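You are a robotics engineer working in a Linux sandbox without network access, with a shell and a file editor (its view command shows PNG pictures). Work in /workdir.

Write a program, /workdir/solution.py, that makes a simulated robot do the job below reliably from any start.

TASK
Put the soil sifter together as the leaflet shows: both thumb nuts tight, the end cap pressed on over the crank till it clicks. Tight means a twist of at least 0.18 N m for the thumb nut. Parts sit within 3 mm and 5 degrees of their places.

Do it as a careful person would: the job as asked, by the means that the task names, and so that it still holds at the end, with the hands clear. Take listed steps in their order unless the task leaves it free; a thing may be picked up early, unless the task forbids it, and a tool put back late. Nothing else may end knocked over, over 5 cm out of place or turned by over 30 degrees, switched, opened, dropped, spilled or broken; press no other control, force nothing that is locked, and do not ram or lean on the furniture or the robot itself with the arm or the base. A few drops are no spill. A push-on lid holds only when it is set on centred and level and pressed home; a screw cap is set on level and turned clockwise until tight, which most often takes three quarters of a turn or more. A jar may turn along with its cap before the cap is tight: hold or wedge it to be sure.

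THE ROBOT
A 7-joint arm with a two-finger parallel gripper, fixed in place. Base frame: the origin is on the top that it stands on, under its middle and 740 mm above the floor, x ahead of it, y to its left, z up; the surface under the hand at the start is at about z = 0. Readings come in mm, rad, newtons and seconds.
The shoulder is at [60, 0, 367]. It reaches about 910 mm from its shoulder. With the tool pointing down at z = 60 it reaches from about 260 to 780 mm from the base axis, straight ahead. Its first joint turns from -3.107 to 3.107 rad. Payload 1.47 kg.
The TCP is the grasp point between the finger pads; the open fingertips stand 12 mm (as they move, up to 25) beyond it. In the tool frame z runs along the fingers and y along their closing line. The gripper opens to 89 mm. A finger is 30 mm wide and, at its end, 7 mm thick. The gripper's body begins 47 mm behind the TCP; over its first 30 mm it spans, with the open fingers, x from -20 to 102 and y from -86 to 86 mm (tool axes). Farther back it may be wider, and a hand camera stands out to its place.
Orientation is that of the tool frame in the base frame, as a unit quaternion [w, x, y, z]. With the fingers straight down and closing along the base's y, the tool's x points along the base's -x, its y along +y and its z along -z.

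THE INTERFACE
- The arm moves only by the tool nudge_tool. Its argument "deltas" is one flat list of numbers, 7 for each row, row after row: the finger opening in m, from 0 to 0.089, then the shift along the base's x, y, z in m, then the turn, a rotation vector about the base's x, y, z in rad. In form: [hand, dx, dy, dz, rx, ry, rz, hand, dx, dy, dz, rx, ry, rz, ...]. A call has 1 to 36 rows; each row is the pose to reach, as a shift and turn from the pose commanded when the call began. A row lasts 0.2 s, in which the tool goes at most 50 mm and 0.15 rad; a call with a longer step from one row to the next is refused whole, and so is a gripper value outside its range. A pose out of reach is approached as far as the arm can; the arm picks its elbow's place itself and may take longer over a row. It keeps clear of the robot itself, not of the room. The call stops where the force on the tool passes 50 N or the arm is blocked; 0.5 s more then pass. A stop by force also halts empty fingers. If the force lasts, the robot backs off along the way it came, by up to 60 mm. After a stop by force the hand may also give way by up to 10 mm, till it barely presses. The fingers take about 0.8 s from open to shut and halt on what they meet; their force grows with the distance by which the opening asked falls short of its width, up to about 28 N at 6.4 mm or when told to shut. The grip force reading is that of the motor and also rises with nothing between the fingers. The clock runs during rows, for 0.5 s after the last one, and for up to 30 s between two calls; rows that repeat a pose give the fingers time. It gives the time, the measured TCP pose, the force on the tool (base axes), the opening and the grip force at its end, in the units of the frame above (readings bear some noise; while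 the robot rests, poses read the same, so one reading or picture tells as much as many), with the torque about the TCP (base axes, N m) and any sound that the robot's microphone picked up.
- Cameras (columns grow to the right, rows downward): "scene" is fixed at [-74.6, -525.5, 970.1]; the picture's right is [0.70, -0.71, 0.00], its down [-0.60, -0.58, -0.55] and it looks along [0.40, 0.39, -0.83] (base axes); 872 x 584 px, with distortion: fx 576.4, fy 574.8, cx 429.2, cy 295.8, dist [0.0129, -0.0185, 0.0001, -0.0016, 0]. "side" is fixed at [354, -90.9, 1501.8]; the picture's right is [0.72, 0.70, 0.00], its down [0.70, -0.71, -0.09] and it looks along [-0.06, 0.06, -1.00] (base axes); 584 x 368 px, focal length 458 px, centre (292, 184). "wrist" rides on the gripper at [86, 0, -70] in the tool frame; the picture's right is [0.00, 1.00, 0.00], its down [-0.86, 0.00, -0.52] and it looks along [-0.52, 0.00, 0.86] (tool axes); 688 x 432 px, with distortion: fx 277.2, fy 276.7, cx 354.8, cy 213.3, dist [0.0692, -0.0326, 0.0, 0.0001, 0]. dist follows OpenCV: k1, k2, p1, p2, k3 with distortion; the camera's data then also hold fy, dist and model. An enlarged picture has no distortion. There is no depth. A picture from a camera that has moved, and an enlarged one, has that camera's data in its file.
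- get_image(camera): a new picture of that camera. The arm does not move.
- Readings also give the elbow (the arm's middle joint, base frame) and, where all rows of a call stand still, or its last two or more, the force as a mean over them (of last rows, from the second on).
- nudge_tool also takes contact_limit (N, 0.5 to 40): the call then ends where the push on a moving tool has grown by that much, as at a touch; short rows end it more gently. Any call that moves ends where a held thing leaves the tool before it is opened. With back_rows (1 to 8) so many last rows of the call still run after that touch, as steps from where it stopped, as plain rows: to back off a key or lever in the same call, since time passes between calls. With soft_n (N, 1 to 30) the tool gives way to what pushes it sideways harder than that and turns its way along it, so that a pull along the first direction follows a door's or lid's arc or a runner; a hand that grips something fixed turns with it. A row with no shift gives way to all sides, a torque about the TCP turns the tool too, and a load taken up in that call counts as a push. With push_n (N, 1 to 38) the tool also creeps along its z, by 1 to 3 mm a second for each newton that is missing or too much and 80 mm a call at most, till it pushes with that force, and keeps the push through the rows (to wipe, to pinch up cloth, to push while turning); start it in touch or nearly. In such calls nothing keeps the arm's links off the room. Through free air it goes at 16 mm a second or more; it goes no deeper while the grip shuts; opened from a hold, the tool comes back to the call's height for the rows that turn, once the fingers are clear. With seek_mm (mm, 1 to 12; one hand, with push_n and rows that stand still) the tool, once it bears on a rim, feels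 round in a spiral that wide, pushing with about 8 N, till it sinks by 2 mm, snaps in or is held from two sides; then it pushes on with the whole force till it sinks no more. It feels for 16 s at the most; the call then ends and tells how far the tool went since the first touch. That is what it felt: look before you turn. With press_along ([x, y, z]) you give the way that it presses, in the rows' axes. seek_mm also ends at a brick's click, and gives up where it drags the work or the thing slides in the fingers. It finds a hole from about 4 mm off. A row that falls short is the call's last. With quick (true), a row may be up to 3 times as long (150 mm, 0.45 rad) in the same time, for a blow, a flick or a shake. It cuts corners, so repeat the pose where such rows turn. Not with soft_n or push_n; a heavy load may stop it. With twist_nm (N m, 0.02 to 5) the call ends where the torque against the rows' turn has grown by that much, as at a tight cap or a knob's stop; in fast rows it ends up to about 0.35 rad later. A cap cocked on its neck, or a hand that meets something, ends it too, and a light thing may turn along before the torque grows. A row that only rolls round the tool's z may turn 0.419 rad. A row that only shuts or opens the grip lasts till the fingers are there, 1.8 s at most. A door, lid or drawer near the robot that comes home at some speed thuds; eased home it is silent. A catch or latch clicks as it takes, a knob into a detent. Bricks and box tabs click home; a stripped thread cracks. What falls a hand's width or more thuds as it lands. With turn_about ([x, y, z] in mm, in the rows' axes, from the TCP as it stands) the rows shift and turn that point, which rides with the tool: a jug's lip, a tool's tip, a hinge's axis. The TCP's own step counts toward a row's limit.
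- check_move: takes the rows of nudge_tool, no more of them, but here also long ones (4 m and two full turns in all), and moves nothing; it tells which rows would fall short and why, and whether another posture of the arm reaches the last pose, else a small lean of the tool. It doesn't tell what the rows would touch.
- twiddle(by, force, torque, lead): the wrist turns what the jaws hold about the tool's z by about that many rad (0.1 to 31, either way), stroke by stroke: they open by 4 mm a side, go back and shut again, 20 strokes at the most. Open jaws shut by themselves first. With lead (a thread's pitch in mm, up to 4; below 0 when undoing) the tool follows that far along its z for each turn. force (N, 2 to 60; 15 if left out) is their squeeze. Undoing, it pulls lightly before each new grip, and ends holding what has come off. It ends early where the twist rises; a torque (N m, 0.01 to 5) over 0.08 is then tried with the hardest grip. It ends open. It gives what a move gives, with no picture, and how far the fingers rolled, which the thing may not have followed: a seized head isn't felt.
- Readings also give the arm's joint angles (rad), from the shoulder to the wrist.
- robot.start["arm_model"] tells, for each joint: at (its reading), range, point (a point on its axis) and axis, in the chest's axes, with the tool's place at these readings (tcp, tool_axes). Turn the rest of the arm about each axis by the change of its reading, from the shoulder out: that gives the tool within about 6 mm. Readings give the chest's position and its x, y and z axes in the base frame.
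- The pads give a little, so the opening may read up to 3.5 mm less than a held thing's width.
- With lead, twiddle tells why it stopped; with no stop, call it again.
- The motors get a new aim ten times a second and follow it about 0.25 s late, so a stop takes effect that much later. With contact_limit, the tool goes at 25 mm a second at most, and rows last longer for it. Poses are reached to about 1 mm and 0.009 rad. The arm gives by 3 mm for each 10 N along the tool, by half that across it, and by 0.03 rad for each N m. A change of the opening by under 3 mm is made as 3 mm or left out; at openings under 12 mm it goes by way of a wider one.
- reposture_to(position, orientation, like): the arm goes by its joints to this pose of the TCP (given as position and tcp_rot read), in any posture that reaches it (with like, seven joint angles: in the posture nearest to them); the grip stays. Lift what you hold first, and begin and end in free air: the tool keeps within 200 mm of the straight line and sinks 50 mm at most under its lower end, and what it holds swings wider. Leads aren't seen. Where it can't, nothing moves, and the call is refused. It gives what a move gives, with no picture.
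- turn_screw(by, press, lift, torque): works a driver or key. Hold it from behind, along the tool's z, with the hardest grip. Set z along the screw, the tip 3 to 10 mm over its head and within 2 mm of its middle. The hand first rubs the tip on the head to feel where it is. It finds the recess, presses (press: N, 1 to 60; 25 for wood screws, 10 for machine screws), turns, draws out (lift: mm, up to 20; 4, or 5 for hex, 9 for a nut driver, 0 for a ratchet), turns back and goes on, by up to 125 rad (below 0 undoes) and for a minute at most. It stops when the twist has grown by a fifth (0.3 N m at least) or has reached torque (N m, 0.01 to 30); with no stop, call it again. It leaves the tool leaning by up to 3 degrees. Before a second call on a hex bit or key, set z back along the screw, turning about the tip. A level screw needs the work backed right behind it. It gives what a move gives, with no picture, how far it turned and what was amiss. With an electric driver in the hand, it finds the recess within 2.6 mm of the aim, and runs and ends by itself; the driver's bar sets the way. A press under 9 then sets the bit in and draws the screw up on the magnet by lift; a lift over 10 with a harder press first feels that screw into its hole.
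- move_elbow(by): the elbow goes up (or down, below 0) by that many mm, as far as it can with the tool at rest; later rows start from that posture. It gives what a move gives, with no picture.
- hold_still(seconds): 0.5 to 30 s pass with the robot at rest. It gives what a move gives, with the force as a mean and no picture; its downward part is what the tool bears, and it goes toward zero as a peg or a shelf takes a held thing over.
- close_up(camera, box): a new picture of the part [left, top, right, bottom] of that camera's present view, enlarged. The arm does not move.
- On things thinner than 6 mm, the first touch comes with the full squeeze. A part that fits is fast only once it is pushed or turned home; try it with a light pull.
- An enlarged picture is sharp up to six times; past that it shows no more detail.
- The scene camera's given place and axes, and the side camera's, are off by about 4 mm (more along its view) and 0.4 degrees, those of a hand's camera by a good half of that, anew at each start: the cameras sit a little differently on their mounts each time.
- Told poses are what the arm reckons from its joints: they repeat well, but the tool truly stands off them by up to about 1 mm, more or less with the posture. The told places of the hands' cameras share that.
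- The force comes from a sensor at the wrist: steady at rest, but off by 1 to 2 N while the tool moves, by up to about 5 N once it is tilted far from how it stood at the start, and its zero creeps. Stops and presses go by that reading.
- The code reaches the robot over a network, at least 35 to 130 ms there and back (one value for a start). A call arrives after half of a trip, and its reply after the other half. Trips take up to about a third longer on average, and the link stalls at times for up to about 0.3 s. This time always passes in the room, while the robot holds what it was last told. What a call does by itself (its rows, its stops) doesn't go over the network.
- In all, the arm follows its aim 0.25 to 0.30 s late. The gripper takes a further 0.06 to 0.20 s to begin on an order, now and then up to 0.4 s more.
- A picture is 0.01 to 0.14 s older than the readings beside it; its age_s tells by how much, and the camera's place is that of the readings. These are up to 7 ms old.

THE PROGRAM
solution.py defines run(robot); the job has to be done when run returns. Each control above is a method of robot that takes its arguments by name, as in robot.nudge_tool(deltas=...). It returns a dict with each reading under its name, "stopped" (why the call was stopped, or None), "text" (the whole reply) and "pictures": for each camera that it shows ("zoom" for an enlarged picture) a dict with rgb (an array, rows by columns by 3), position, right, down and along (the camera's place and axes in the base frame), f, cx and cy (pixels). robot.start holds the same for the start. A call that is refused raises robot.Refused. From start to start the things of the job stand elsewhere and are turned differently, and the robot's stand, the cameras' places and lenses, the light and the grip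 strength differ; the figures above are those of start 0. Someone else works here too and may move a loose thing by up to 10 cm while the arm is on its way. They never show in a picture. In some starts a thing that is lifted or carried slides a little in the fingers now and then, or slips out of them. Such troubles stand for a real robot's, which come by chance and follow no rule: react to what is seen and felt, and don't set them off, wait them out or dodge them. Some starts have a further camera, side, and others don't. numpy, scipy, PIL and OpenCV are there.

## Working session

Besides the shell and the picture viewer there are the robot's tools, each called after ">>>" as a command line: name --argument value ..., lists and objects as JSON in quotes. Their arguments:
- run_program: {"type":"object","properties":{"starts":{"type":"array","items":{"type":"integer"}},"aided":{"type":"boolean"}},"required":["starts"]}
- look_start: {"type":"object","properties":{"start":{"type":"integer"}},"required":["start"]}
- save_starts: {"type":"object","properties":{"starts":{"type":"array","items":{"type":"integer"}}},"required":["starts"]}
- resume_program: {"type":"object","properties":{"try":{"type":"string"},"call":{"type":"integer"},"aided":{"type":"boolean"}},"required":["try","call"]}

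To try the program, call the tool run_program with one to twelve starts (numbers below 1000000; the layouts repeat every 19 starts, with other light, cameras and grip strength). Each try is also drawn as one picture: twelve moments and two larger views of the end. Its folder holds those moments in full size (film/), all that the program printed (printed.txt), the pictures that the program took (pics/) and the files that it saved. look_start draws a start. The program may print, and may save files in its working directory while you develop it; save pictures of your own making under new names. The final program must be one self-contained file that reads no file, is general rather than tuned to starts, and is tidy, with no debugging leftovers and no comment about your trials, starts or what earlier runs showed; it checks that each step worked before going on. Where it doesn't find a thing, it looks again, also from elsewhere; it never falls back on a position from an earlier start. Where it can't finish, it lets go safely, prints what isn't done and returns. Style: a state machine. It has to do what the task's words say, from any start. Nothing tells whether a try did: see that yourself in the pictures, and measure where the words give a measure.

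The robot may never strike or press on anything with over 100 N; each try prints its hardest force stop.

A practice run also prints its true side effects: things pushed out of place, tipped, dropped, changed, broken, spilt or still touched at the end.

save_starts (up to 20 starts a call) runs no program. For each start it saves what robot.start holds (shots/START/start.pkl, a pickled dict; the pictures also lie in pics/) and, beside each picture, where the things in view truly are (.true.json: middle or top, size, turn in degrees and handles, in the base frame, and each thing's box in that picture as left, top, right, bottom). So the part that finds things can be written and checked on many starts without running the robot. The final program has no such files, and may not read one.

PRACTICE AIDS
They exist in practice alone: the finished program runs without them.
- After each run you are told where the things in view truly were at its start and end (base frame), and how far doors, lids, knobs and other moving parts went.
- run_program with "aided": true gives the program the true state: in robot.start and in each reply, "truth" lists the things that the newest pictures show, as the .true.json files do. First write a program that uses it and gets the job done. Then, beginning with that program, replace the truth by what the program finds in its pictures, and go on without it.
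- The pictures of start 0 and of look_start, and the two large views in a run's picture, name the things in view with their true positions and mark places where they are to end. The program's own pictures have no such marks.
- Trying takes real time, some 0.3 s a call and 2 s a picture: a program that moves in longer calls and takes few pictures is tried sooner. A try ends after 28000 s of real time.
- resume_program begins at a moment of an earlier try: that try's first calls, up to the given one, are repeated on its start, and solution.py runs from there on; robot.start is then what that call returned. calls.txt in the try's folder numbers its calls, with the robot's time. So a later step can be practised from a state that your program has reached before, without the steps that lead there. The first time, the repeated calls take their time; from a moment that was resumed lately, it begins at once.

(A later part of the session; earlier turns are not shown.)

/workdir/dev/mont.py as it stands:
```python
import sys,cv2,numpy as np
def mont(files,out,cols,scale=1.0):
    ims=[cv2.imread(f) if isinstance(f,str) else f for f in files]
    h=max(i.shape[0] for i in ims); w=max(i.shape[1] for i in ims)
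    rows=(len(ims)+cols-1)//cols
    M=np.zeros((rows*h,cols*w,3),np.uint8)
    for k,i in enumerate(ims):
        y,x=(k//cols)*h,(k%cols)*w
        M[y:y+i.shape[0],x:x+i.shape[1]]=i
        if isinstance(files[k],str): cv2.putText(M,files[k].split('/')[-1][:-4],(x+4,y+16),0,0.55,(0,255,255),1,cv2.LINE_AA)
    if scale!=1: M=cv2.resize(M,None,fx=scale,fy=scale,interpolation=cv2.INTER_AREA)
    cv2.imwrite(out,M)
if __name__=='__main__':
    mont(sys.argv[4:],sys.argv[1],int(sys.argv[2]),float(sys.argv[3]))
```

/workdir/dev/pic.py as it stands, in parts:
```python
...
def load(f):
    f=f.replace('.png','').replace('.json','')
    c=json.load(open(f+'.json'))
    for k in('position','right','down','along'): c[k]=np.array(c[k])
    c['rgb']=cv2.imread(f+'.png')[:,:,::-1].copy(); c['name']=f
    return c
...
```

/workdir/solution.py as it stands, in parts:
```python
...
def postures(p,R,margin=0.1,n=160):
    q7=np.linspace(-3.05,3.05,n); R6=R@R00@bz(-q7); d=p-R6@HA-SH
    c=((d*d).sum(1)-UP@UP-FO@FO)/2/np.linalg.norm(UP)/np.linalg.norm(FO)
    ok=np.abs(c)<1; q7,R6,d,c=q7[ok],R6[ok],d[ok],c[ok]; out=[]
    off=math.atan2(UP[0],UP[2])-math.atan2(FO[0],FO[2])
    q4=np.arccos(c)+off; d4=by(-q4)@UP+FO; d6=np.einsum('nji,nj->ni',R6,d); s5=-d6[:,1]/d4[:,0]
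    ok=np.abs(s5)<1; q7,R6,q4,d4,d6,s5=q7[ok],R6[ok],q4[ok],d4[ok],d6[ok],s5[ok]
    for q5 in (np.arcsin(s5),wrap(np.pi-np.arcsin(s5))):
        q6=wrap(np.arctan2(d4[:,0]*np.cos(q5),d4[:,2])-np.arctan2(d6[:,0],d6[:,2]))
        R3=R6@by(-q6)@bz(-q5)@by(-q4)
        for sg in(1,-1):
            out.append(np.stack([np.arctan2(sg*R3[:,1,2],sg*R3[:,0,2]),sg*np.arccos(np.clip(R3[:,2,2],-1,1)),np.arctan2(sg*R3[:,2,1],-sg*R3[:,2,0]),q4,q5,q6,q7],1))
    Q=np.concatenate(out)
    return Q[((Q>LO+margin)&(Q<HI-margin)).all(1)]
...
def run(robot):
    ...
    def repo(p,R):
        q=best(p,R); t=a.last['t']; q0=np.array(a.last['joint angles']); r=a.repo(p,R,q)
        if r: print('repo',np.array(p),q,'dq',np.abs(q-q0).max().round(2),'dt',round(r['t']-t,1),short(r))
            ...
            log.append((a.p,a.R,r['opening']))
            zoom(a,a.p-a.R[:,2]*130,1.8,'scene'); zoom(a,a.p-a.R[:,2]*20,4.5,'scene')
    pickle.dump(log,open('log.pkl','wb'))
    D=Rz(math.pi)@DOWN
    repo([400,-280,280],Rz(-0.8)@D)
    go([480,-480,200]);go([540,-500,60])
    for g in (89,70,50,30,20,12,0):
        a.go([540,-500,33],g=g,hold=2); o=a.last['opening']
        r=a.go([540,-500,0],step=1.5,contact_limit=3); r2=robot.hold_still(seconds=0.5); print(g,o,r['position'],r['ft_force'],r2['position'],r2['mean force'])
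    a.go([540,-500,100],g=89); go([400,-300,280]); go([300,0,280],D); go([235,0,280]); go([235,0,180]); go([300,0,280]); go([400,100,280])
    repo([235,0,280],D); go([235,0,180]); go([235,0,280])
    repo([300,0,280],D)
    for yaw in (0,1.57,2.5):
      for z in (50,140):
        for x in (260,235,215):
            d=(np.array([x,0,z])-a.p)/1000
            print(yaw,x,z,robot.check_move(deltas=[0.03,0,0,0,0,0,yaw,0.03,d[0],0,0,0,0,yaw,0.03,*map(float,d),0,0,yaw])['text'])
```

View /tmp/a.png

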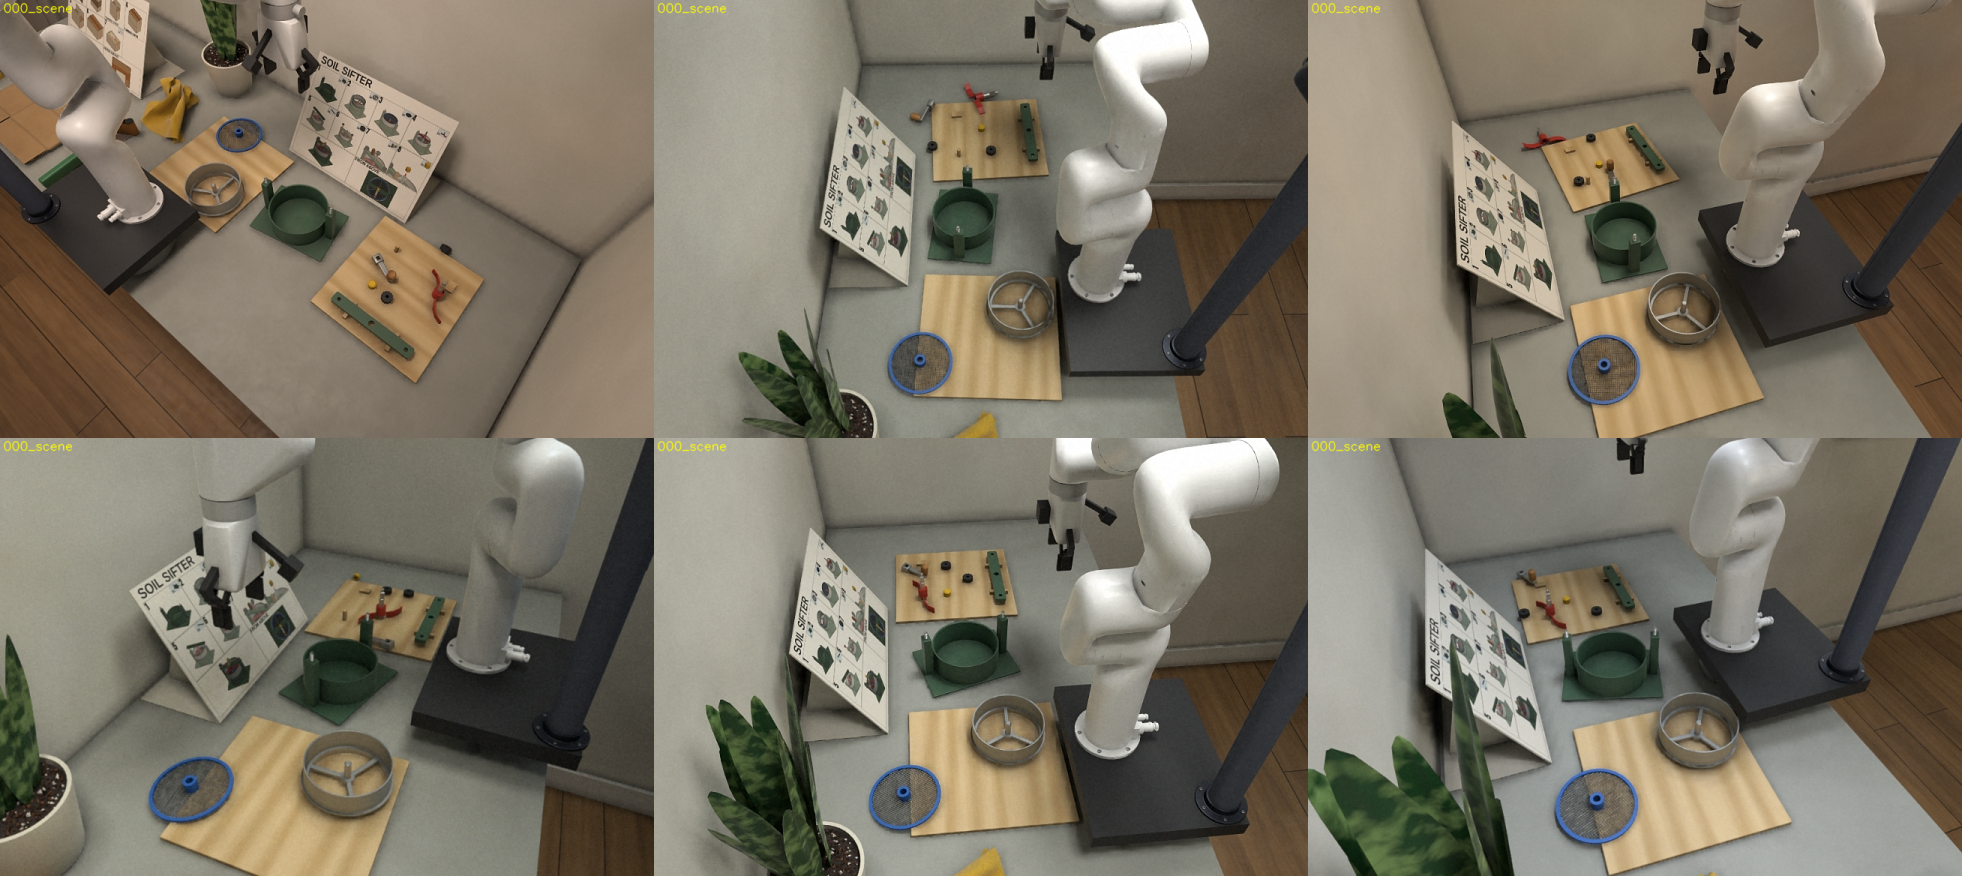

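```bash
mkdir -p /workdir/src; cd /workdir; cat > src/a_geom.py <<'EOF'
"""Assembles the soil sifter: drum, mesh, paddle, bridge, two thumb nuts, crank and end cap.

Parts are found by their colour, and their poses are fitted to the edges in the hand camera's
pictures. A part that lies tipped or far away is first stood up on a free spot. Lengths are in mm,
angles in rad, and poses are 4 x 4 matrices in the base frame.
"""
import itertools
import math

import cv2
import numpy as np
from scipy.spatial.transform import Rotation

PI = math.pi
X, Y, Z = np.eye(3)


class Setback(Exception):
    """A step did not work out; the state machine looks again and repeats it."""


# ---------------------------------------------------------------- geometry

def pose(rot=None, at=(0, 0, 0)):
    matrix = np.eye(4)
    if rot is not None:
        matrix[:3, :3] = rot
    matrix[:3, 3] = at
    return matrix


def shift(x=0.0, y=0.0, z=0.0):
    return pose(at=(x, y, z))


def inverse(matrix):
    rot = matrix[:3, :3].T
    return pose(rot, -rot @ matrix[:3, 3])


def apply(matrix, points):
    return np.asarray(points, float) @ matrix[:3, :3].T + matrix[:3, 3]


def turn(vector):
    return cv2.Rodrigues(np.asarray(vector, float))[0]


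def turn_vector(rot):
    return Rotation.from_matrix(rot).as_rotvec()


def about_z(angle):
    rot = np.zeros(np.shape(angle) + (3, 3))
    rot[..., 0, 0] = rot[..., 1, 1] = np.cos(angle)
    rot[..., 1, 0], rot[..., 0, 1], rot[..., 2, 2] = np.sin(angle), -np.sin(angle), 1
    return rot


def about_y(angle):
    rot = np.zeros(np.shape(angle) + (3, 3))
    rot[..., 0, 0] = rot[..., 2, 2] = np.cos(angle)
    rot[..., 0, 2], rot[..., 2, 0], rot[..., 1, 1] = np.sin(angle), -np.sin(angle), 1
    return rot


def spin(angle):
    return pose(about_z(angle))


def wrap(angle, period=2 * PI):
    return (angle + period / 2) % period - period / 2


def norm(vector):
    return float(np.linalg.norm(vector))


def unit(vector):
    return np.asarray(vector, float) / max(norm(vector), 1e-9)


def heading(vector):
    return math.atan2(vector[1], vector[0])


def direction(angle):
    return np.array([math.cos(angle), math.sin(angle), 0.0])


def angle_between(a, b):
    return math.acos(np.clip(unit(a) @ unit(b), -1, 1))


def tilt(matrix):
    return angle_between(matrix[:3, 2], Z)


def swing(a, b):
    """The shortest turn that takes direction a to direction b."""
    axis = np.cross(a, b)
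    return turn(unit(axis if norm(axis) > 1e-9 else np.cross(a, [0.6, 0.8, 0])) * angle_between(a, b))


def levelled(matrix):
    return pose(swing(matrix[:3, 2], Z) @ matrix[:3, :3], matrix[:3, 3])


def blend(a, b, share):
    rot = turn(share * turn_vector(b[:3, :3] @ a[:3, :3].T)) @ a[:3, :3]
    return pose(rot, a[:3, 3] + share * (b[:3, 3] - a[:3, 3]))


def gap(a, b):
    """Distance and angle between two poses."""
    return norm(a[:3, 3] - b[:3, 3]), norm(turn_vector(a[:3, :3] @ b[:3, :3].T))


def reading_pose(reading):
    w, x, y, z = reading["tcp_rot"]
    return pose(Rotation.from_quat([x, y, z, w]).as_matrix(), reading["position"])


class Box:
    """A solid for collision checks."""

    def __init__(self, size, place):
        self.half, self.place = np.asarray(size, float) / 2, place
        self.reach = norm(self.half)

    def moved(self, matrix):
        return Box(2 * self.half, matrix @ self.place)

    def distance(self, points):
        over = np.abs((points - self.place[:3, 3]) @ self.place[:3, :3]) - self.half
        return np.linalg.norm(np.maximum(over, 0), axis=-1) + np.minimum(over.max(-1), 0)


class Tube:
    """A hollow or, with no inner radius, a full cylinder for collision checks."""

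    def __init__(self, inner, outer, height, place):
        self.inner, self.outer, self.height, self.place = inner, outer, height, place
        self.reach = math.hypot(outer, height / 2)

    def moved(self, matrix):
        return Tube(self.inner, self.outer, self.height, matrix @ self.place)

    def distance(self, points):
        local = (points - self.place[:3, 3]) @ self.place[:3, :3]
        radius = np.hypot(local[..., 0], local[..., 1])
        side = np.maximum(radius - self.outer, self.inner - radius) if self.inner else radius - self.outer
        end = np.abs(local[..., 2]) - self.height / 2
        return np.hypot(np.maximum(side, 0), np.maximum(end, 0)) + np.minimum(np.maximum(side, end), 0)


def box(xs, ys, zs):
    return Box([np.ptp(xs), np.ptp(ys), np.ptp(zs)], shift(np.mean(xs), np.mean(ys), np.mean(zs)))


def tube(inner, outer, zs, x=0.0, y=0.0):
    return Tube(inner, outer, np.ptp(zs), shift(x, y, np.mean(zs)))


def clearance(balls, solids, limit=80.0):
    """The least gap, up to limit, between balls (x, y, z, radius) and solids, along the last row axis."""
    least = np.full(balls.shape[:-2], limit)
    flat = balls.reshape(-1, 4)
    middle = (flat[:, :3].min(0) + flat[:, :3].max(0)) / 2
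    reach = (np.linalg.norm(flat[:, :3] - middle, axis=1) + flat[:, 3]).max() + limit
    for solid in solids:
        if norm(solid.place[:3, 3] - middle) < reach + solid.reach:
            least = np.minimum(least, (solid.distance(balls[..., :3]) - balls[..., 3]).min(-1))
    return least


def carry(matrix, balls):
    return np.c_[apply(matrix, balls[:, :3]), balls[:, 3]]
EOF
cat > src/d_arm.py <<'EOF'


# ---------------------------------------------------------------- the robot's own shape

SHOULDER = np.array([60.0, 0.0, 367.0])
UPPER_ARM = np.array([52.5, 0.0, 293.0])
FOREARM = np.array([-77.5, 0.0, 342.5])
WRIST_TO_TCP = np.array([-76.0, 0.0, 246.8])
FLANGE = np.diag([-1.0, -1.0, 1.0])
JOINT_LOW = np.array([-3.054, -2.024, -3.054, -0.052, -3.054, -1.658, -3.054])
JOINT_HIGH = np.array([3.054, 2.059, 3.054, 3.159, 3.054, 3.106, 3.054])
PEDESTAL = [box((-142, 142), (-134, 218), (62, 100)), tube(0, 110, (0, 62)), tube(0, 36, (100, 1300), -106, 171)]
COLUMN = [tube(0, 64, (100, 300), 60), tube(0, 92, (270, 430), 60)]
TABLE = box((-3000, 3000), (-3000, 3000), (-500, 0))
FULL_OPENING = 89.0
PAD_HALF = 15.5


def fingertip(opening):
    """How far the fingertips stand beyond the TCP."""
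    return math.sqrt(55 ** 2 - ((opening - 18) / 2) ** 2) - 30.6


def lattice(xs, ys, zs, radius=0.0):
    return [(x, y, z, radius) for x in xs for y in ys for z in zs]


def finger_balls(opening):
    tip, balls = fingertip(opening), []
    for side in (-1, 1):
        inner = side * opening / 2
        balls += lattice(np.linspace(-PAD_HALF, PAD_HALF, 8), (inner, inner + 7.5 * side), tip - np.linspace(0, 41, 10))
        balls += lattice((-5, 0, 5), (inner + 10 * side,), tip - np.arange(13, 42, 5), 4.5)
        balls += lattice((-7, 7), (inner + 7 * side,), (tip - 50,), 11)
    return np.array(balls)


def palm_balls(opening):
    tip, balls = fingertip(opening), []
    knuckle = np.array([66 + 0.36 * (opening - 30), tip - 71 - 0.17 * (opening - 30)])
    for side in (-1, 1):
        for far in (np.array([opening / 2 + 12, tip - 46]), np.array([45, -88])):
            balls += [(0, side * y, z, 10) for y, z in np.linspace(knuckle - (7, 0), far, 4)]
    balls += lattice((-3, 16), np.linspace(-36, 36, 5), (-64,), 17)
    balls += lattice((3,), (-22, 0, 22), (-88, -112, -136), 38) + lattice((0,), (-10, 0), (-168,), 46)
    balls += lattice((-45,), (-8, 8), (-93, -111), 17)
    balls += [(93, 0, -84, 22), (72, 0, -102, 9), (60, 0, -111, 9), (48, 0, -120, 9)]
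    return np.array(balls)


def hand_balls(opening):
    return np.vstack([finger_balls(opening), palm_balls(opening)])


def link_frames(q):
    upper = about_z(q[..., 0]) @ about_y(q[..., 1]) @ about_z(q[..., 2])
    fore = upper @ about_y(q[..., 3])
    wrist = fore @ about_z(q[..., 4]) @ about_y(q[..., 5])
    elbow_at = SHOULDER + upper @ UPPER_ARM
    return upper, fore, wrist, elbow_at, elbow_at + fore @ FOREARM


def tool_pose(q):
    _, _, wrist, _, wrist_at = link_frames(q)
    return pose(wrist @ about_z(q[6]) @ FLANGE, wrist_at + wrist @ WRIST_TO_TCP)


def link_balls(q):
    """Balls round the elbow, the forearm and the wrist, for one posture or many."""
    upper, fore, wrist, elbow_at, wrist_at = link_frames(q)
    spots = [(elbow_at - 110 * upper[..., 2], 75), (elbow_at, 85), (elbow_at + fore @ (-77.5, 0, 90), 60),
             (elbow_at + fore @ (-77.5, 0, 170), 58), (elbow_at + fore @ (-77.5, 0, 255), 62), (wrist_at, 66),
             (wrist_at + wrist @ (-76, 0, 0), 56), (wrist_at + wrist @ (-76, 0, 50), 44)]
    return np.stack([np.concatenate([at, np.full(at.shape[:-1] + (1,), size)], -1) for at, size in spots], -2)


def postures(tool, margin=0.08):
    """All postures that reach a tool pose, sampled over the last joint."""
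    q7 = np.linspace(JOINT_LOW[6], JOINT_HIGH[6], 120)
    wrist = tool[:3, :3] @ FLANGE @ about_z(-q7)
    span = tool[:3, 3] - wrist @ WRIST_TO_TCP - SHOULDER
    bend = ((span ** 2).sum(1) - UPPER_ARM @ UPPER_ARM - FOREARM @ FOREARM) / (2 * norm(UPPER_ARM) * norm(FOREARM))
    q4 = np.arccos(np.clip(bend, -1, 1)) + angle_between(UPPER_ARM, FOREARM)
    in_fore = about_y(-q4) @ UPPER_ARM + FOREARM
    in_wrist = np.einsum("nji,nj->ni", wrist, span)
    sine = -in_wrist[:, 1] / in_fore[:, 0]
    real = (np.abs(bend) < 0.985) & (np.abs(sine) < 1)
    q7, q4, wrist, in_fore, in_wrist, sine = (a[real] for a in (q7, q4, wrist, in_fore, in_wrist, sine))
    found = []
    for q5 in (np.arcsin(sine), wrap(PI - np.arcsin(sine))):
        q6 = wrap(np.arctan2(in_fore[:, 0] * np.cos(q5), in_fore[:, 2]) - np.arctan2(in_wrist[:, 0], in_wrist[:, 2]))
        upper = wrist @ about_y(-q6) @ about_z(-q5) @ about_y(-q4)
        for sign in (1, -1):
            q1 = np.arctan2(sign * upper[:, 1, 2], sign * upper[:, 0, 2])
            q3 = np.arctan2(sign * upper[:, 2, 1], -sign * upper[:, 2, 0])
            found.append(np.stack([q1, sign * np.arccos(np.clip(upper[:, 2, 2], -1, 1)), q3, q4, q5, q6, q7], 1))
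    found = np.concatenate(found)
    return found[joint_room(found) > margin]


def joint_room(q):
    return np.minimum(q - JOINT_LOW, JOINT_HIGH - q).min(-1)


def awkwardness(q):
    """Low for an elbow that stands high, with untwisted links and joints far from their ends."""
    room = np.minimum(q - JOINT_LOW, JOINT_HIGH - q)
    ends = (np.maximum(0, np.array([0.5, 0.5, 0.5, 0.25, 0.5, 0.4, 0.8]) - room) ** 2).sum(-1)
    return (660 - link_frames(q)[3][..., 2]) / 120 + 0.25 * q[..., 2] ** 2 + 0.25 * q[..., 4] ** 2 + 10 * ends


def follow(q, goal):
    """The postures along a straight tool path from q, or None where a joint would meet its end."""
    begin, q, trail = tool_pose(q), np.array(q, float), []
    distance, angle = gap(begin, goal)
    for share in np.linspace(0, 1, 2 + int(max(distance / 30, angle / 0.2)))[1:]:
        aim = blend(begin, goal, share)
        for _ in range(10):
            upper, fore, wrist, elbow_at, wrist_at = link_frames(q)
            tcp = wrist_at + wrist @ WRIST_TO_TCP
            error = np.r_[(aim[:3, 3] - tcp) / 300, turn_vector(aim[:3, :3] @ (wrist @ about_z(q[6]) @ FLANGE).T)]
            if norm(error) < 2e-3:
                break
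            axes = np.array([Z, about_z(q[0])[:, 1], upper[:, 2], upper[:, 1], fore[:, 2], wrist[:, 1], wrist[:, 2]])
            levers = tcp - np.array([SHOULDER, SHOULDER, SHOULDER, elbow_at, wrist_at, wrist_at, tcp])
            jacobian = np.vstack([np.cross(axes, levers).T / 300, axes.T])
            step = jacobian.T @ np.linalg.solve(jacobian @ jacobian.T + 1e-4 * np.eye(6), error)
            q = q + step * min(1.0, 0.3 / np.abs(step).max())
        if norm(error) > 1e-2 or joint_room(q) < 0.03:
            return None
        trail.append(q)
    return np.array(trail)


class Planner:
    """Finds postures and joint paths that keep the arm, the hand and its load off given solids."""

    def __init__(self, solids, opening=FULL_OPENING, load=None):
        self.solids = solids + PEDESTAL + COLUMN
        self.balls = hand_balls(opening) if load is None else np.vstack([hand_balls(opening), load])

    def hand_gap(self, tool):
        return float(clearance(carry(tool, self.balls), self.solids))

    def link_gap(self, q):
        return clearance(link_balls(q), self.solids)

    def posture(self, tool, near=None, visits=()):
        """The best posture at a tool pose from which straight moves also reach the poses in visits."""
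        found = postures(tool)
        if not len(found):
            return None
        room = self.link_gap(found)
        cost = awkwardness(found) + np.maximum(0, 40 - room) / 25
        if near is not None:
            cost = cost + 0.12 * np.abs(found - near).sum(1)
        tried = []
        for index in np.argsort(cost):
            q = found[index]
            if room[index] < 8 or cost[index] > 7.5 or any(np.abs(q - other).max() < 0.35 for other in tried):
                continue
            if all(self.reaches(q, other) for other in visits):
                return q
            tried.append(q)
            if len(tried) > 5:
                break
        return None

    def reaches(self, q, tool):
        trail = follow(q, tool)
        return trail is not None and self.link_gap(trail).min() > 4

    def free(self, a, b, margin):
        count = 2 + int(np.abs(b - a).max() / 0.06)
        line = np.linspace(a, b, count)
        if self.link_gap(line).min() < min(10.0, self.link_gap(line[[0, -1]]).min() - 1):
            return False
        ends = [(tool_pose(q), self.hand_gap(tool_pose(q))) for q in (a, b)]
        for index in sorted(range(1, count - 1), key=lambda i: (i % 4, i)):
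            tool = tool_pose(line[index])
            need = min([margin] + [room - 1 + 0.1 * gap(tool, end)[0] for end, room in ends])
            if self.hand_gap(tool) < need or tool[2, 2] > 0.1:
                return False
        return True

    def raised(self, q, height):
        tool = tool_pose(q)
        outward = (tool[:3, 3] - SHOULDER) * (1, 1, 0)
        for rise in (height, 0.5 * height):
            goal = shift(*(rise * Z + unit(outward) * (np.clip(norm(outward), 270, 600) - norm(outward)))) @ tool
            trail = follow(q, goal)
            if trail is not None:
                return trail[-1]
        return q

    def paths(self, begin, goal, margin=22.0):
        """Yields clear joint paths, as lists of postures, the most direct first."""
        def overhead(q):
            return np.array([heading(tool_pose(q)[:3, 3] - SHOULDER), -0.35, 0, 2.25, 0, 1.2, q[6]])

        def ways():
            yield []
            for height in (70, 150, 240):
                up, down = self.raised(begin, height), self.raised(goal, height)
                yield from ([down], [up], [up, down])
            yield from ([up, overhead(up), down], [up, overhead(down), down], [up, overhead(up), overhead(down), down])
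            chance = np.random.default_rng(0)
            for _ in range(60):
                middle = (up + down) / 2 + chance.normal(0, 0.6, 7)
                yield [up, np.clip(middle, JOINT_LOW + 0.15, JOINT_HIGH - 0.15), down]

        for way in ways():
            stations = [begin] + way + [goal]
            if all(self.free(a, b, margin) for a, b in zip(stations, stations[1:])):
                yield stations[1:]


class Arm:
    """The robot's controls, in poses rather than rows."""

    def __init__(self, robot):
        self.robot = robot
        self.grip = min(FULL_OPENING, robot.start["opening"])
        self.note(robot.start)

    def note(self, reading):
        self.reading = reading
        self.tool, self.q = reading_pose(reading), np.array(reading["joint angles"])
        self.opening = reading["opening"]
        self.force = np.array(reading.get("mean force", reading["ft_force"]))
        self.sounds = [line for line in reading["text"].split("\n") if "heard" in line or "sound" in line]
        return reading

    def rows(self, steps, **options):
        """Runs rows given as (shift, turn) from the commanded pose."""
        deltas = [float(v) for move, roll in steps for v in (self.grip / 1000, *np.asarray(move) / 1000, *roll)]
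        return self.note(self.robot.nudge_tool(deltas=deltas, **options))

    def nudge(self, move=(0, 0, 0), roll=(0, 0, 0), pace=30.0, rest=0, **options):
        """Shifts and turns the tool from its commanded pose, by pace mm a row at the most."""
        move, roll = np.asarray(move, float), np.asarray(roll, float)
        count = max(1, math.ceil(norm(move) / pace), math.ceil(norm(roll) / 0.12))
        while True:
            now = min(count, 36 - rest)
            shares = [min(i, now) / count for i in range(1, now + rest + 1)]
            reading = self.rows([(move * s, roll * s) for s in shares], **options)
            if now == count or reading["stopped"] or "out of reach" in reading["text"]:
                return reading
            move, roll, count = move * (1 - now / count), roll * (1 - now / count), count - now

    def go(self, goal, **options):
        """A straight move to a pose."""
        return self.nudge(goal[:3, 3] - self.tool[:3, 3], turn_vector(goal[:3, :3] @ self.tool[:3, :3].T), **options)

    def set_grip(self, opening):
        self.grip = float(np.clip(opening, 0, FULL_OPENING))
        return self.nudge(rest=1)

    def reposture(self, q):
        tool = tool_pose(q)
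        x, y, z, w = Rotation.from_matrix(tool[:3, :3]).as_quat().tolist()
        return self.note(self.robot.reposture_to(position=tool[:3, 3].tolist(), orientation=[w, x, y, z], like=q.tolist()))

    def travel(self, planner, goal):
        """Goes to a posture through free air."""
        for attempt in range(4):
            path = next(itertools.islice(planner.paths(self.q, goal), attempt, None), None)
            if path is None:
                break
            try:
                for station in path:
                    begin = self.q
                    pieces = math.ceil(np.abs((station - begin) * (1, 1, 1, 1, 1, 1, 0.5)).max() / 1.3)
                    for q in np.linspace(begin, station, pieces + 1)[1:]:
                        if self.reposture(q)["stopped"]:
                            raise Setback("the arm was stopped on its way: " + self.reading["stopped"])
                return
            except self.robot.Refused:
                continue
        raise Setback("found no clear way for the arm")
EOF
cat > dev/ex5.py <<'EOF'

DOWNR=np.diag([1.,-1,-1])
def room_solids(L):
    front=L@pose(about_y(0.52),(-96,0,0))
    return [TABLE,box((0,120),(-212,212),(-20,308)).moved(front),box((110,400),(-3000,3000),(0,2000)).moved(L),box((-2000,400),(-900,-630),(0,2000)).moved(L),tube(0,130,(0,600),12,555).moved(L)]
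def wview(robot,arm):
    w=robot.start['pictures']['wrist']; C=pose(np.stack([w['right'],w['down'],w['along']],1),w['position'])
    return inverse(reading_pose(robot.start))@C
def zoom(robot,arm,P,k):
    w=robot.start['pictures']['wrist']; C=arm.tool@wview(robot,arm); d=apply(inverse(C),P); x,y=d[:2]/d[2]; r2=x*x+y*y; s=1+w['dist'][0]*r2+w['dist'][1]*r2*r2
    u,v=w['f']*x*s+w['cx'],w['fy']*y*s+w['cy']; a,b=344/k,216/k
    u=min(max(u,a),688-a); v=min(max(v,b),432-b)
    return robot.close_up(camera='wrist',box=[float(u-a),float(v-b),float(u+a),float(v+b)])
def run(robot):
    import pickle,time
    arm=Arm(robot); tr={}
    def upd(r):
        for t in r.get('truth',[]): tr.setdefault(t['name'],{})[tuple(t['centre'])]=t
    upd(robot.start)
    one=lambda n:list(tr[n].values())[0]
    b=one('green bridge'); st=one('sifter stand')
    L=pose(about_z(0),(590,st['centre'][1],0))
    solids=room_solids(L)+[tube(0,135,(0,140),*st['centre'][:2]),box((-2000,2000),(-2000,2000),(0,40))]
    pl=Planner(solids); H=wview(robot,arm); log=[]
    def view(name,P,dist,elev,azs,k):
        P=np.array(P,float)
        for az in azs:
            best=None
            for daz in (0,0.3,-0.3,0.6,-0.6):
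                d=-(math.cos(elev)*direction(az+daz)+math.sin(elev)*Z)
                for pitch in (0.54-(PI/2-elev),):
                    R=about_z(az+daz)@about_y(-pitch)@DOWNR
                    T=pose(R); T[:3,3]=P-dist*d-R@H[:3,3]
                    if pl.hand_gap(T)<15: continue
                    q=pl.posture(T,arm.q)
                    if q is not None and best is None: best=q
                if best is not None: break
            if best is None: print('noview',name,az); continue
            try: arm.travel(pl,best)
            except Setback as e: print(e); continue
            for kk in k:
                r=zoom(robot,arm,P,kk); upd(r); log.append((name,arm.tool.copy(),r['pictures']['zoom']))
    for name,dist,k in (('sifter stand',300,(1.9,)),('sifter drum',250,(2.3,)),('blue mesh',230,(2.5,)),('red paddle',210,(3,6)),('crank',200,(5,)),('green bridge',250,(2.2,)),('yellow end cap',190,(6,)),('thumb nut',190,(6,))):
        t=one(name); az=heading(np.array(t['centre'])-SHOULDER)
        view(name,t['centre'],dist,1.5,(az,),k)
        view(name,t['centre'],dist,0.75,(az+1.7,az-1.7),k)
    pickle.dump((log,tr,H),open('log.pkl','wb'))
EOF
cat src/a_geom.py src/d_arm.py dev/ex5.py > solution.py
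```

```text
(no output)
```

>>> run_program --starts '[5,1,12]' --aided true

```text
start 5: the program ran to its end; ended at 90 s after 69 calls; force stops 0; side effects: none; picture: runs/006_start5/film.png
truly, at the start (base frame, mm): sifter stand middle [276.0, -92.0, 68.0], turned 89.0 degrees; sifter drum middle [233.0, 138.0, 35.0], turned -87.0 degrees; blue mesh middle [398.0, 303.0, 19.0], turned -170.0 degrees; red paddle middle [437.0, -406.0, 21.0], turned -40.0 degrees; green bridge middle [194.0, -380.0, 26.0], turned -88.0 degrees; crank middle [341.0, -474.0, 30.0], turned -162.0 degrees; thumb nut middle [298.0, -297.0, 17.0], turned -52.0 degrees; thumb nut middle [432.0, -481.0, 17.0], turned 156.0 degrees; yellow end cap middle [340.0, -356.0, 17.0], turned -81.0 degrees; sifter leaflet middle [593.0, -60.0, 133.0], turned -90.0 degrees; right sifter parts board middle [313.0, -376.0, 19.0], turned -88.0 degrees
truly, at the end (base frame, mm): sifter stand middle [276.0, -92.0, 68.0], turned 89.0 degrees; sifter drum middle [233.0, 138.0, 35.0], turned -87.0 degrees; blue mesh middle [398.0, 303.0, 19.0], turned -170.0 degrees; red paddle middle [437.0, -406.0, 21.0], turned -40.0 degrees; green bridge middle [194.0, -380.0, 26.0], turned -88.0 degrees; crank middle [341.0, -474.0, 30.0], turned -162.0 degrees; thumb nut middle [298.0, -297.0, 17.0], turned -52.0 degrees; thumb nut middle [432.0, -481.0, 17.0], turned 156.0 degrees; yellow end cap middle [340.0, -356.0, 17.0], turned -81.0 degrees; right sifter parts board middle [313.0, -376.0, 19.0], turned -88.0 degrees; sifter leaflet middle [593.0, -60.0, 133.0], turned -90.0 degrees
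noview sifter drum 0.6733295105567164
noview sifter drum -1.0266704894432834
found no clear way for the arm
noview thumb nut -0.8952347035902244
noview thumb nut 0.8047652964097756

start 1: the program ran to its end; ended at 106 s after 76 calls; force stops 0; side effects: none; picture: runs/006_start1/film.png
truly, at the start (base frame, mm): sifter stand middle [326.0, -118.0, 68.0], turned -24.0 degrees; sifter drum middle [237.0, 116.0, 35.0], turned -84.0 degrees; blue mesh middle [432.0, 247.0, 19.0], turned 84.0 degrees; red paddle middle [439.0, -387.0, 52.0], turned -169.0 degrees; green bridge middle [200.0, -425.0, 26.0], turned -90.0 degrees; crank middle [499.0, -511.0, 16.0], turned -60.0 degrees; thumb nut middle [280.0, -364.0, 17.0], turned 139.0 degrees; thumb nut middle [289.0, -472.0, 17.0], turned 46.0 degrees; yellow end cap middle [315.0, -538.0, 17.0], turned 144.0 degrees; right sifter parts board middle [320.0, -425.0, 19.0], turned -90.0 degrees
truly, at the end (base frame, mm): sifter stand middle [326.0, -118.0, 68.0], turned -24.0 degrees; sifter drum middle [237.0, 116.0, 35.0], turned -84.0 degrees; blue mesh middle [432.0, 247.0, 19.0], turned 84.0 degrees; red paddle middle [439.0, -387.0, 52.0], turned -169.0 degrees; green bridge middle [200.0, -425.0, 26.0], turned -90.0 degrees; crank middle [499.0, -511.0, 16.0], turned -60.0 degrees; thumb nut middle [280.0, -364.0, 17.0], turned 139.0 degrees; thumb nut middle [289.0, -472.0, 17.0], turned 46.0 degrees; yellow end cap middle [315.0, -538.0, 17.0], turned 144.0 degrees; right sifter parts board middle [320.0, -425.0, 19.0], turned -90.0 degrees; sifter leaflet middle [594.0, -117.0, 133.0], turned -90.0 degrees
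noview sifter drum 0.5801390696954563
found no clear way for the arm

start 12: the program ran to its end; ended at 103 s after 79 calls; force stops 0; side effects: none; picture: runs/006_start12/film.png
truly, at the start (base frame, mm): sifter stand middle [332.0, -76.0, 68.0], turned 150.0 degrees; sifter drum middle [238.0, 177.0, 35.0], turned -91.0 degrees; blue mesh middle [428.0, 242.0, 19.0], turned -174.0 degrees; red paddle middle [394.0, -319.0, 53.0], turned -93.0 degrees; green bridge middle [185.0, -372.0, 26.0], turned -93.0 degrees; crank middle [348.0, -484.0, 30.0], turned -80.0 degrees; thumb nut middle [320.0, -344.0, 17.0], turned -47.0 degrees; thumb nut middle [294.0, -394.0, 17.0], turned 175.0 degrees; yellow end cap middle [492.0, -499.0, 8.0], turned -160.0 degrees; right sifter parts board middle [305.0, -379.0, 19.0], turned -93.0 degrees; sifter leaflet middle [590.0, -70.0, 133.0], turned -90.0 degrees
truly, at the end (base frame, mm): sifter stand middle [332.0, -76.0, 68.0], turned 150.0 degrees; sifter drum middle [238.0, 177.0, 35.0], turned -91.0 degrees; blue mesh middle [428.0, 242.0, 19.0], turned -174.0 degrees; red paddle middle [394.0, -319.0, 53.0], turned -93.0 degrees; green bridge middle [185.0, -372.0, 26.0], turned -93.0 degrees; crank middle [348.0, -484.0, 30.0], turned -80.0 degrees; thumb nut middle [320.0, -344.0, 17.0], turned -47.0 degrees; thumb nut middle [294.0, -394.0, 17.0], turned 175.0 degrees; yellow end cap middle [492.0, -499.0, 8.0], turned -160.0 degrees; right sifter parts board middle [305.0, -379.0, 19.0], turned -93.0 degrees; sifter leaflet middle [590.0, -70.0, 133.0], turned -90.0 degrees
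```

```bash
cd /workdir; python3 - <<'EOF'
import pickle,sys,cv2
sys.path.insert(0,'dev')
from mont import mont
sel=[]
for s in (5,1,12):
    log,tr,H=pickle.load(open(f'runs/006_start{s}/log.pkl','rb'))
    print(s,[(i,l[0][-6:]) for i,l in enumerate(log)])
    for i,l in enumerate(log):
        im=l[2]['rgb'][:,:,::-1].copy(); cv2.putText(im,f'{s}:{i}',(4,16),0,0.55,(0,255,255),1,cv2.LINE_AA)
        if (s==5 and l[0]=='red paddle' and l[2]['f']>1500) or (s==1 and l[0]=='crank') or (s==12 and l[0]=='yellow end cap') or (s==5 and l[0]=='red paddle'  and l[2]['f']<1500): sel.append(im)
mont(sel,'/tmp/a.png',3,0.9)
EOF
```

```text
5 [(0, ' stand'), (1, ' stand'), (2, ' stand'), (3, 'r drum'), (4, 'e mesh'), (5, 'e mesh'), (6, 'e mesh'), (7, 'paddle'), (8, 'paddle'), (9, 'paddle'), (10, 'paddle'), (11, 'paddle'), (12, 'paddle'), (13, 'crank'), (14, 'crank'), (15, 'bridge'), (16, 'bridge'), (17, 'bridge'), (18, 'nd cap'), (19, 'nd cap'), (20, 'nd cap'), (21, 'mb nut')]
1 [(0, ' stand'), (1, ' stand'), (2, ' stand'), (3, 'r drum'), (4, 'r drum'), (5, 'e mesh'), (6, 'e mesh'), (7, 'paddle'), (8, 'paddle'), (9, 'paddle'), (10, 'paddle'), (11, 'paddle'), (12, 'paddle'), (13, 'crank'), (14, 'crank'), (15, 'crank'), (16, 'bridge'), (17, 'bridge'), (18, 'bridge'), (19, 'nd cap'), (20, 'nd cap'), (21, 'nd cap'), (22, 'mb nut'), (23, 'mb nut'), (24, 'mb nut')]
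12 [(0, ' stand'), (1, ' stand'), (2, ' stand'), (3, 'r drum'), (4, 'r drum'), (5, 'r drum'), (6, 'e mesh'), (7, 'e mesh'), (8, 'e mesh'), (9, 'paddle'), (10, 'paddle'), (11, 'paddle'), (12, 'paddle'), (13, 'paddle'), (14, 'paddle'), (15, 'crank'), (16, 'crank'), (17, 'crank'), (18, 'bridge'), (19, 'bridge'), (20, 'bridge'), (21, 'nd cap'), (22, 'nd cap'), (23, 'nd cap'), (24, 'mb nut'), (25, 'mb nut'), (26, 'mb nut')]
```

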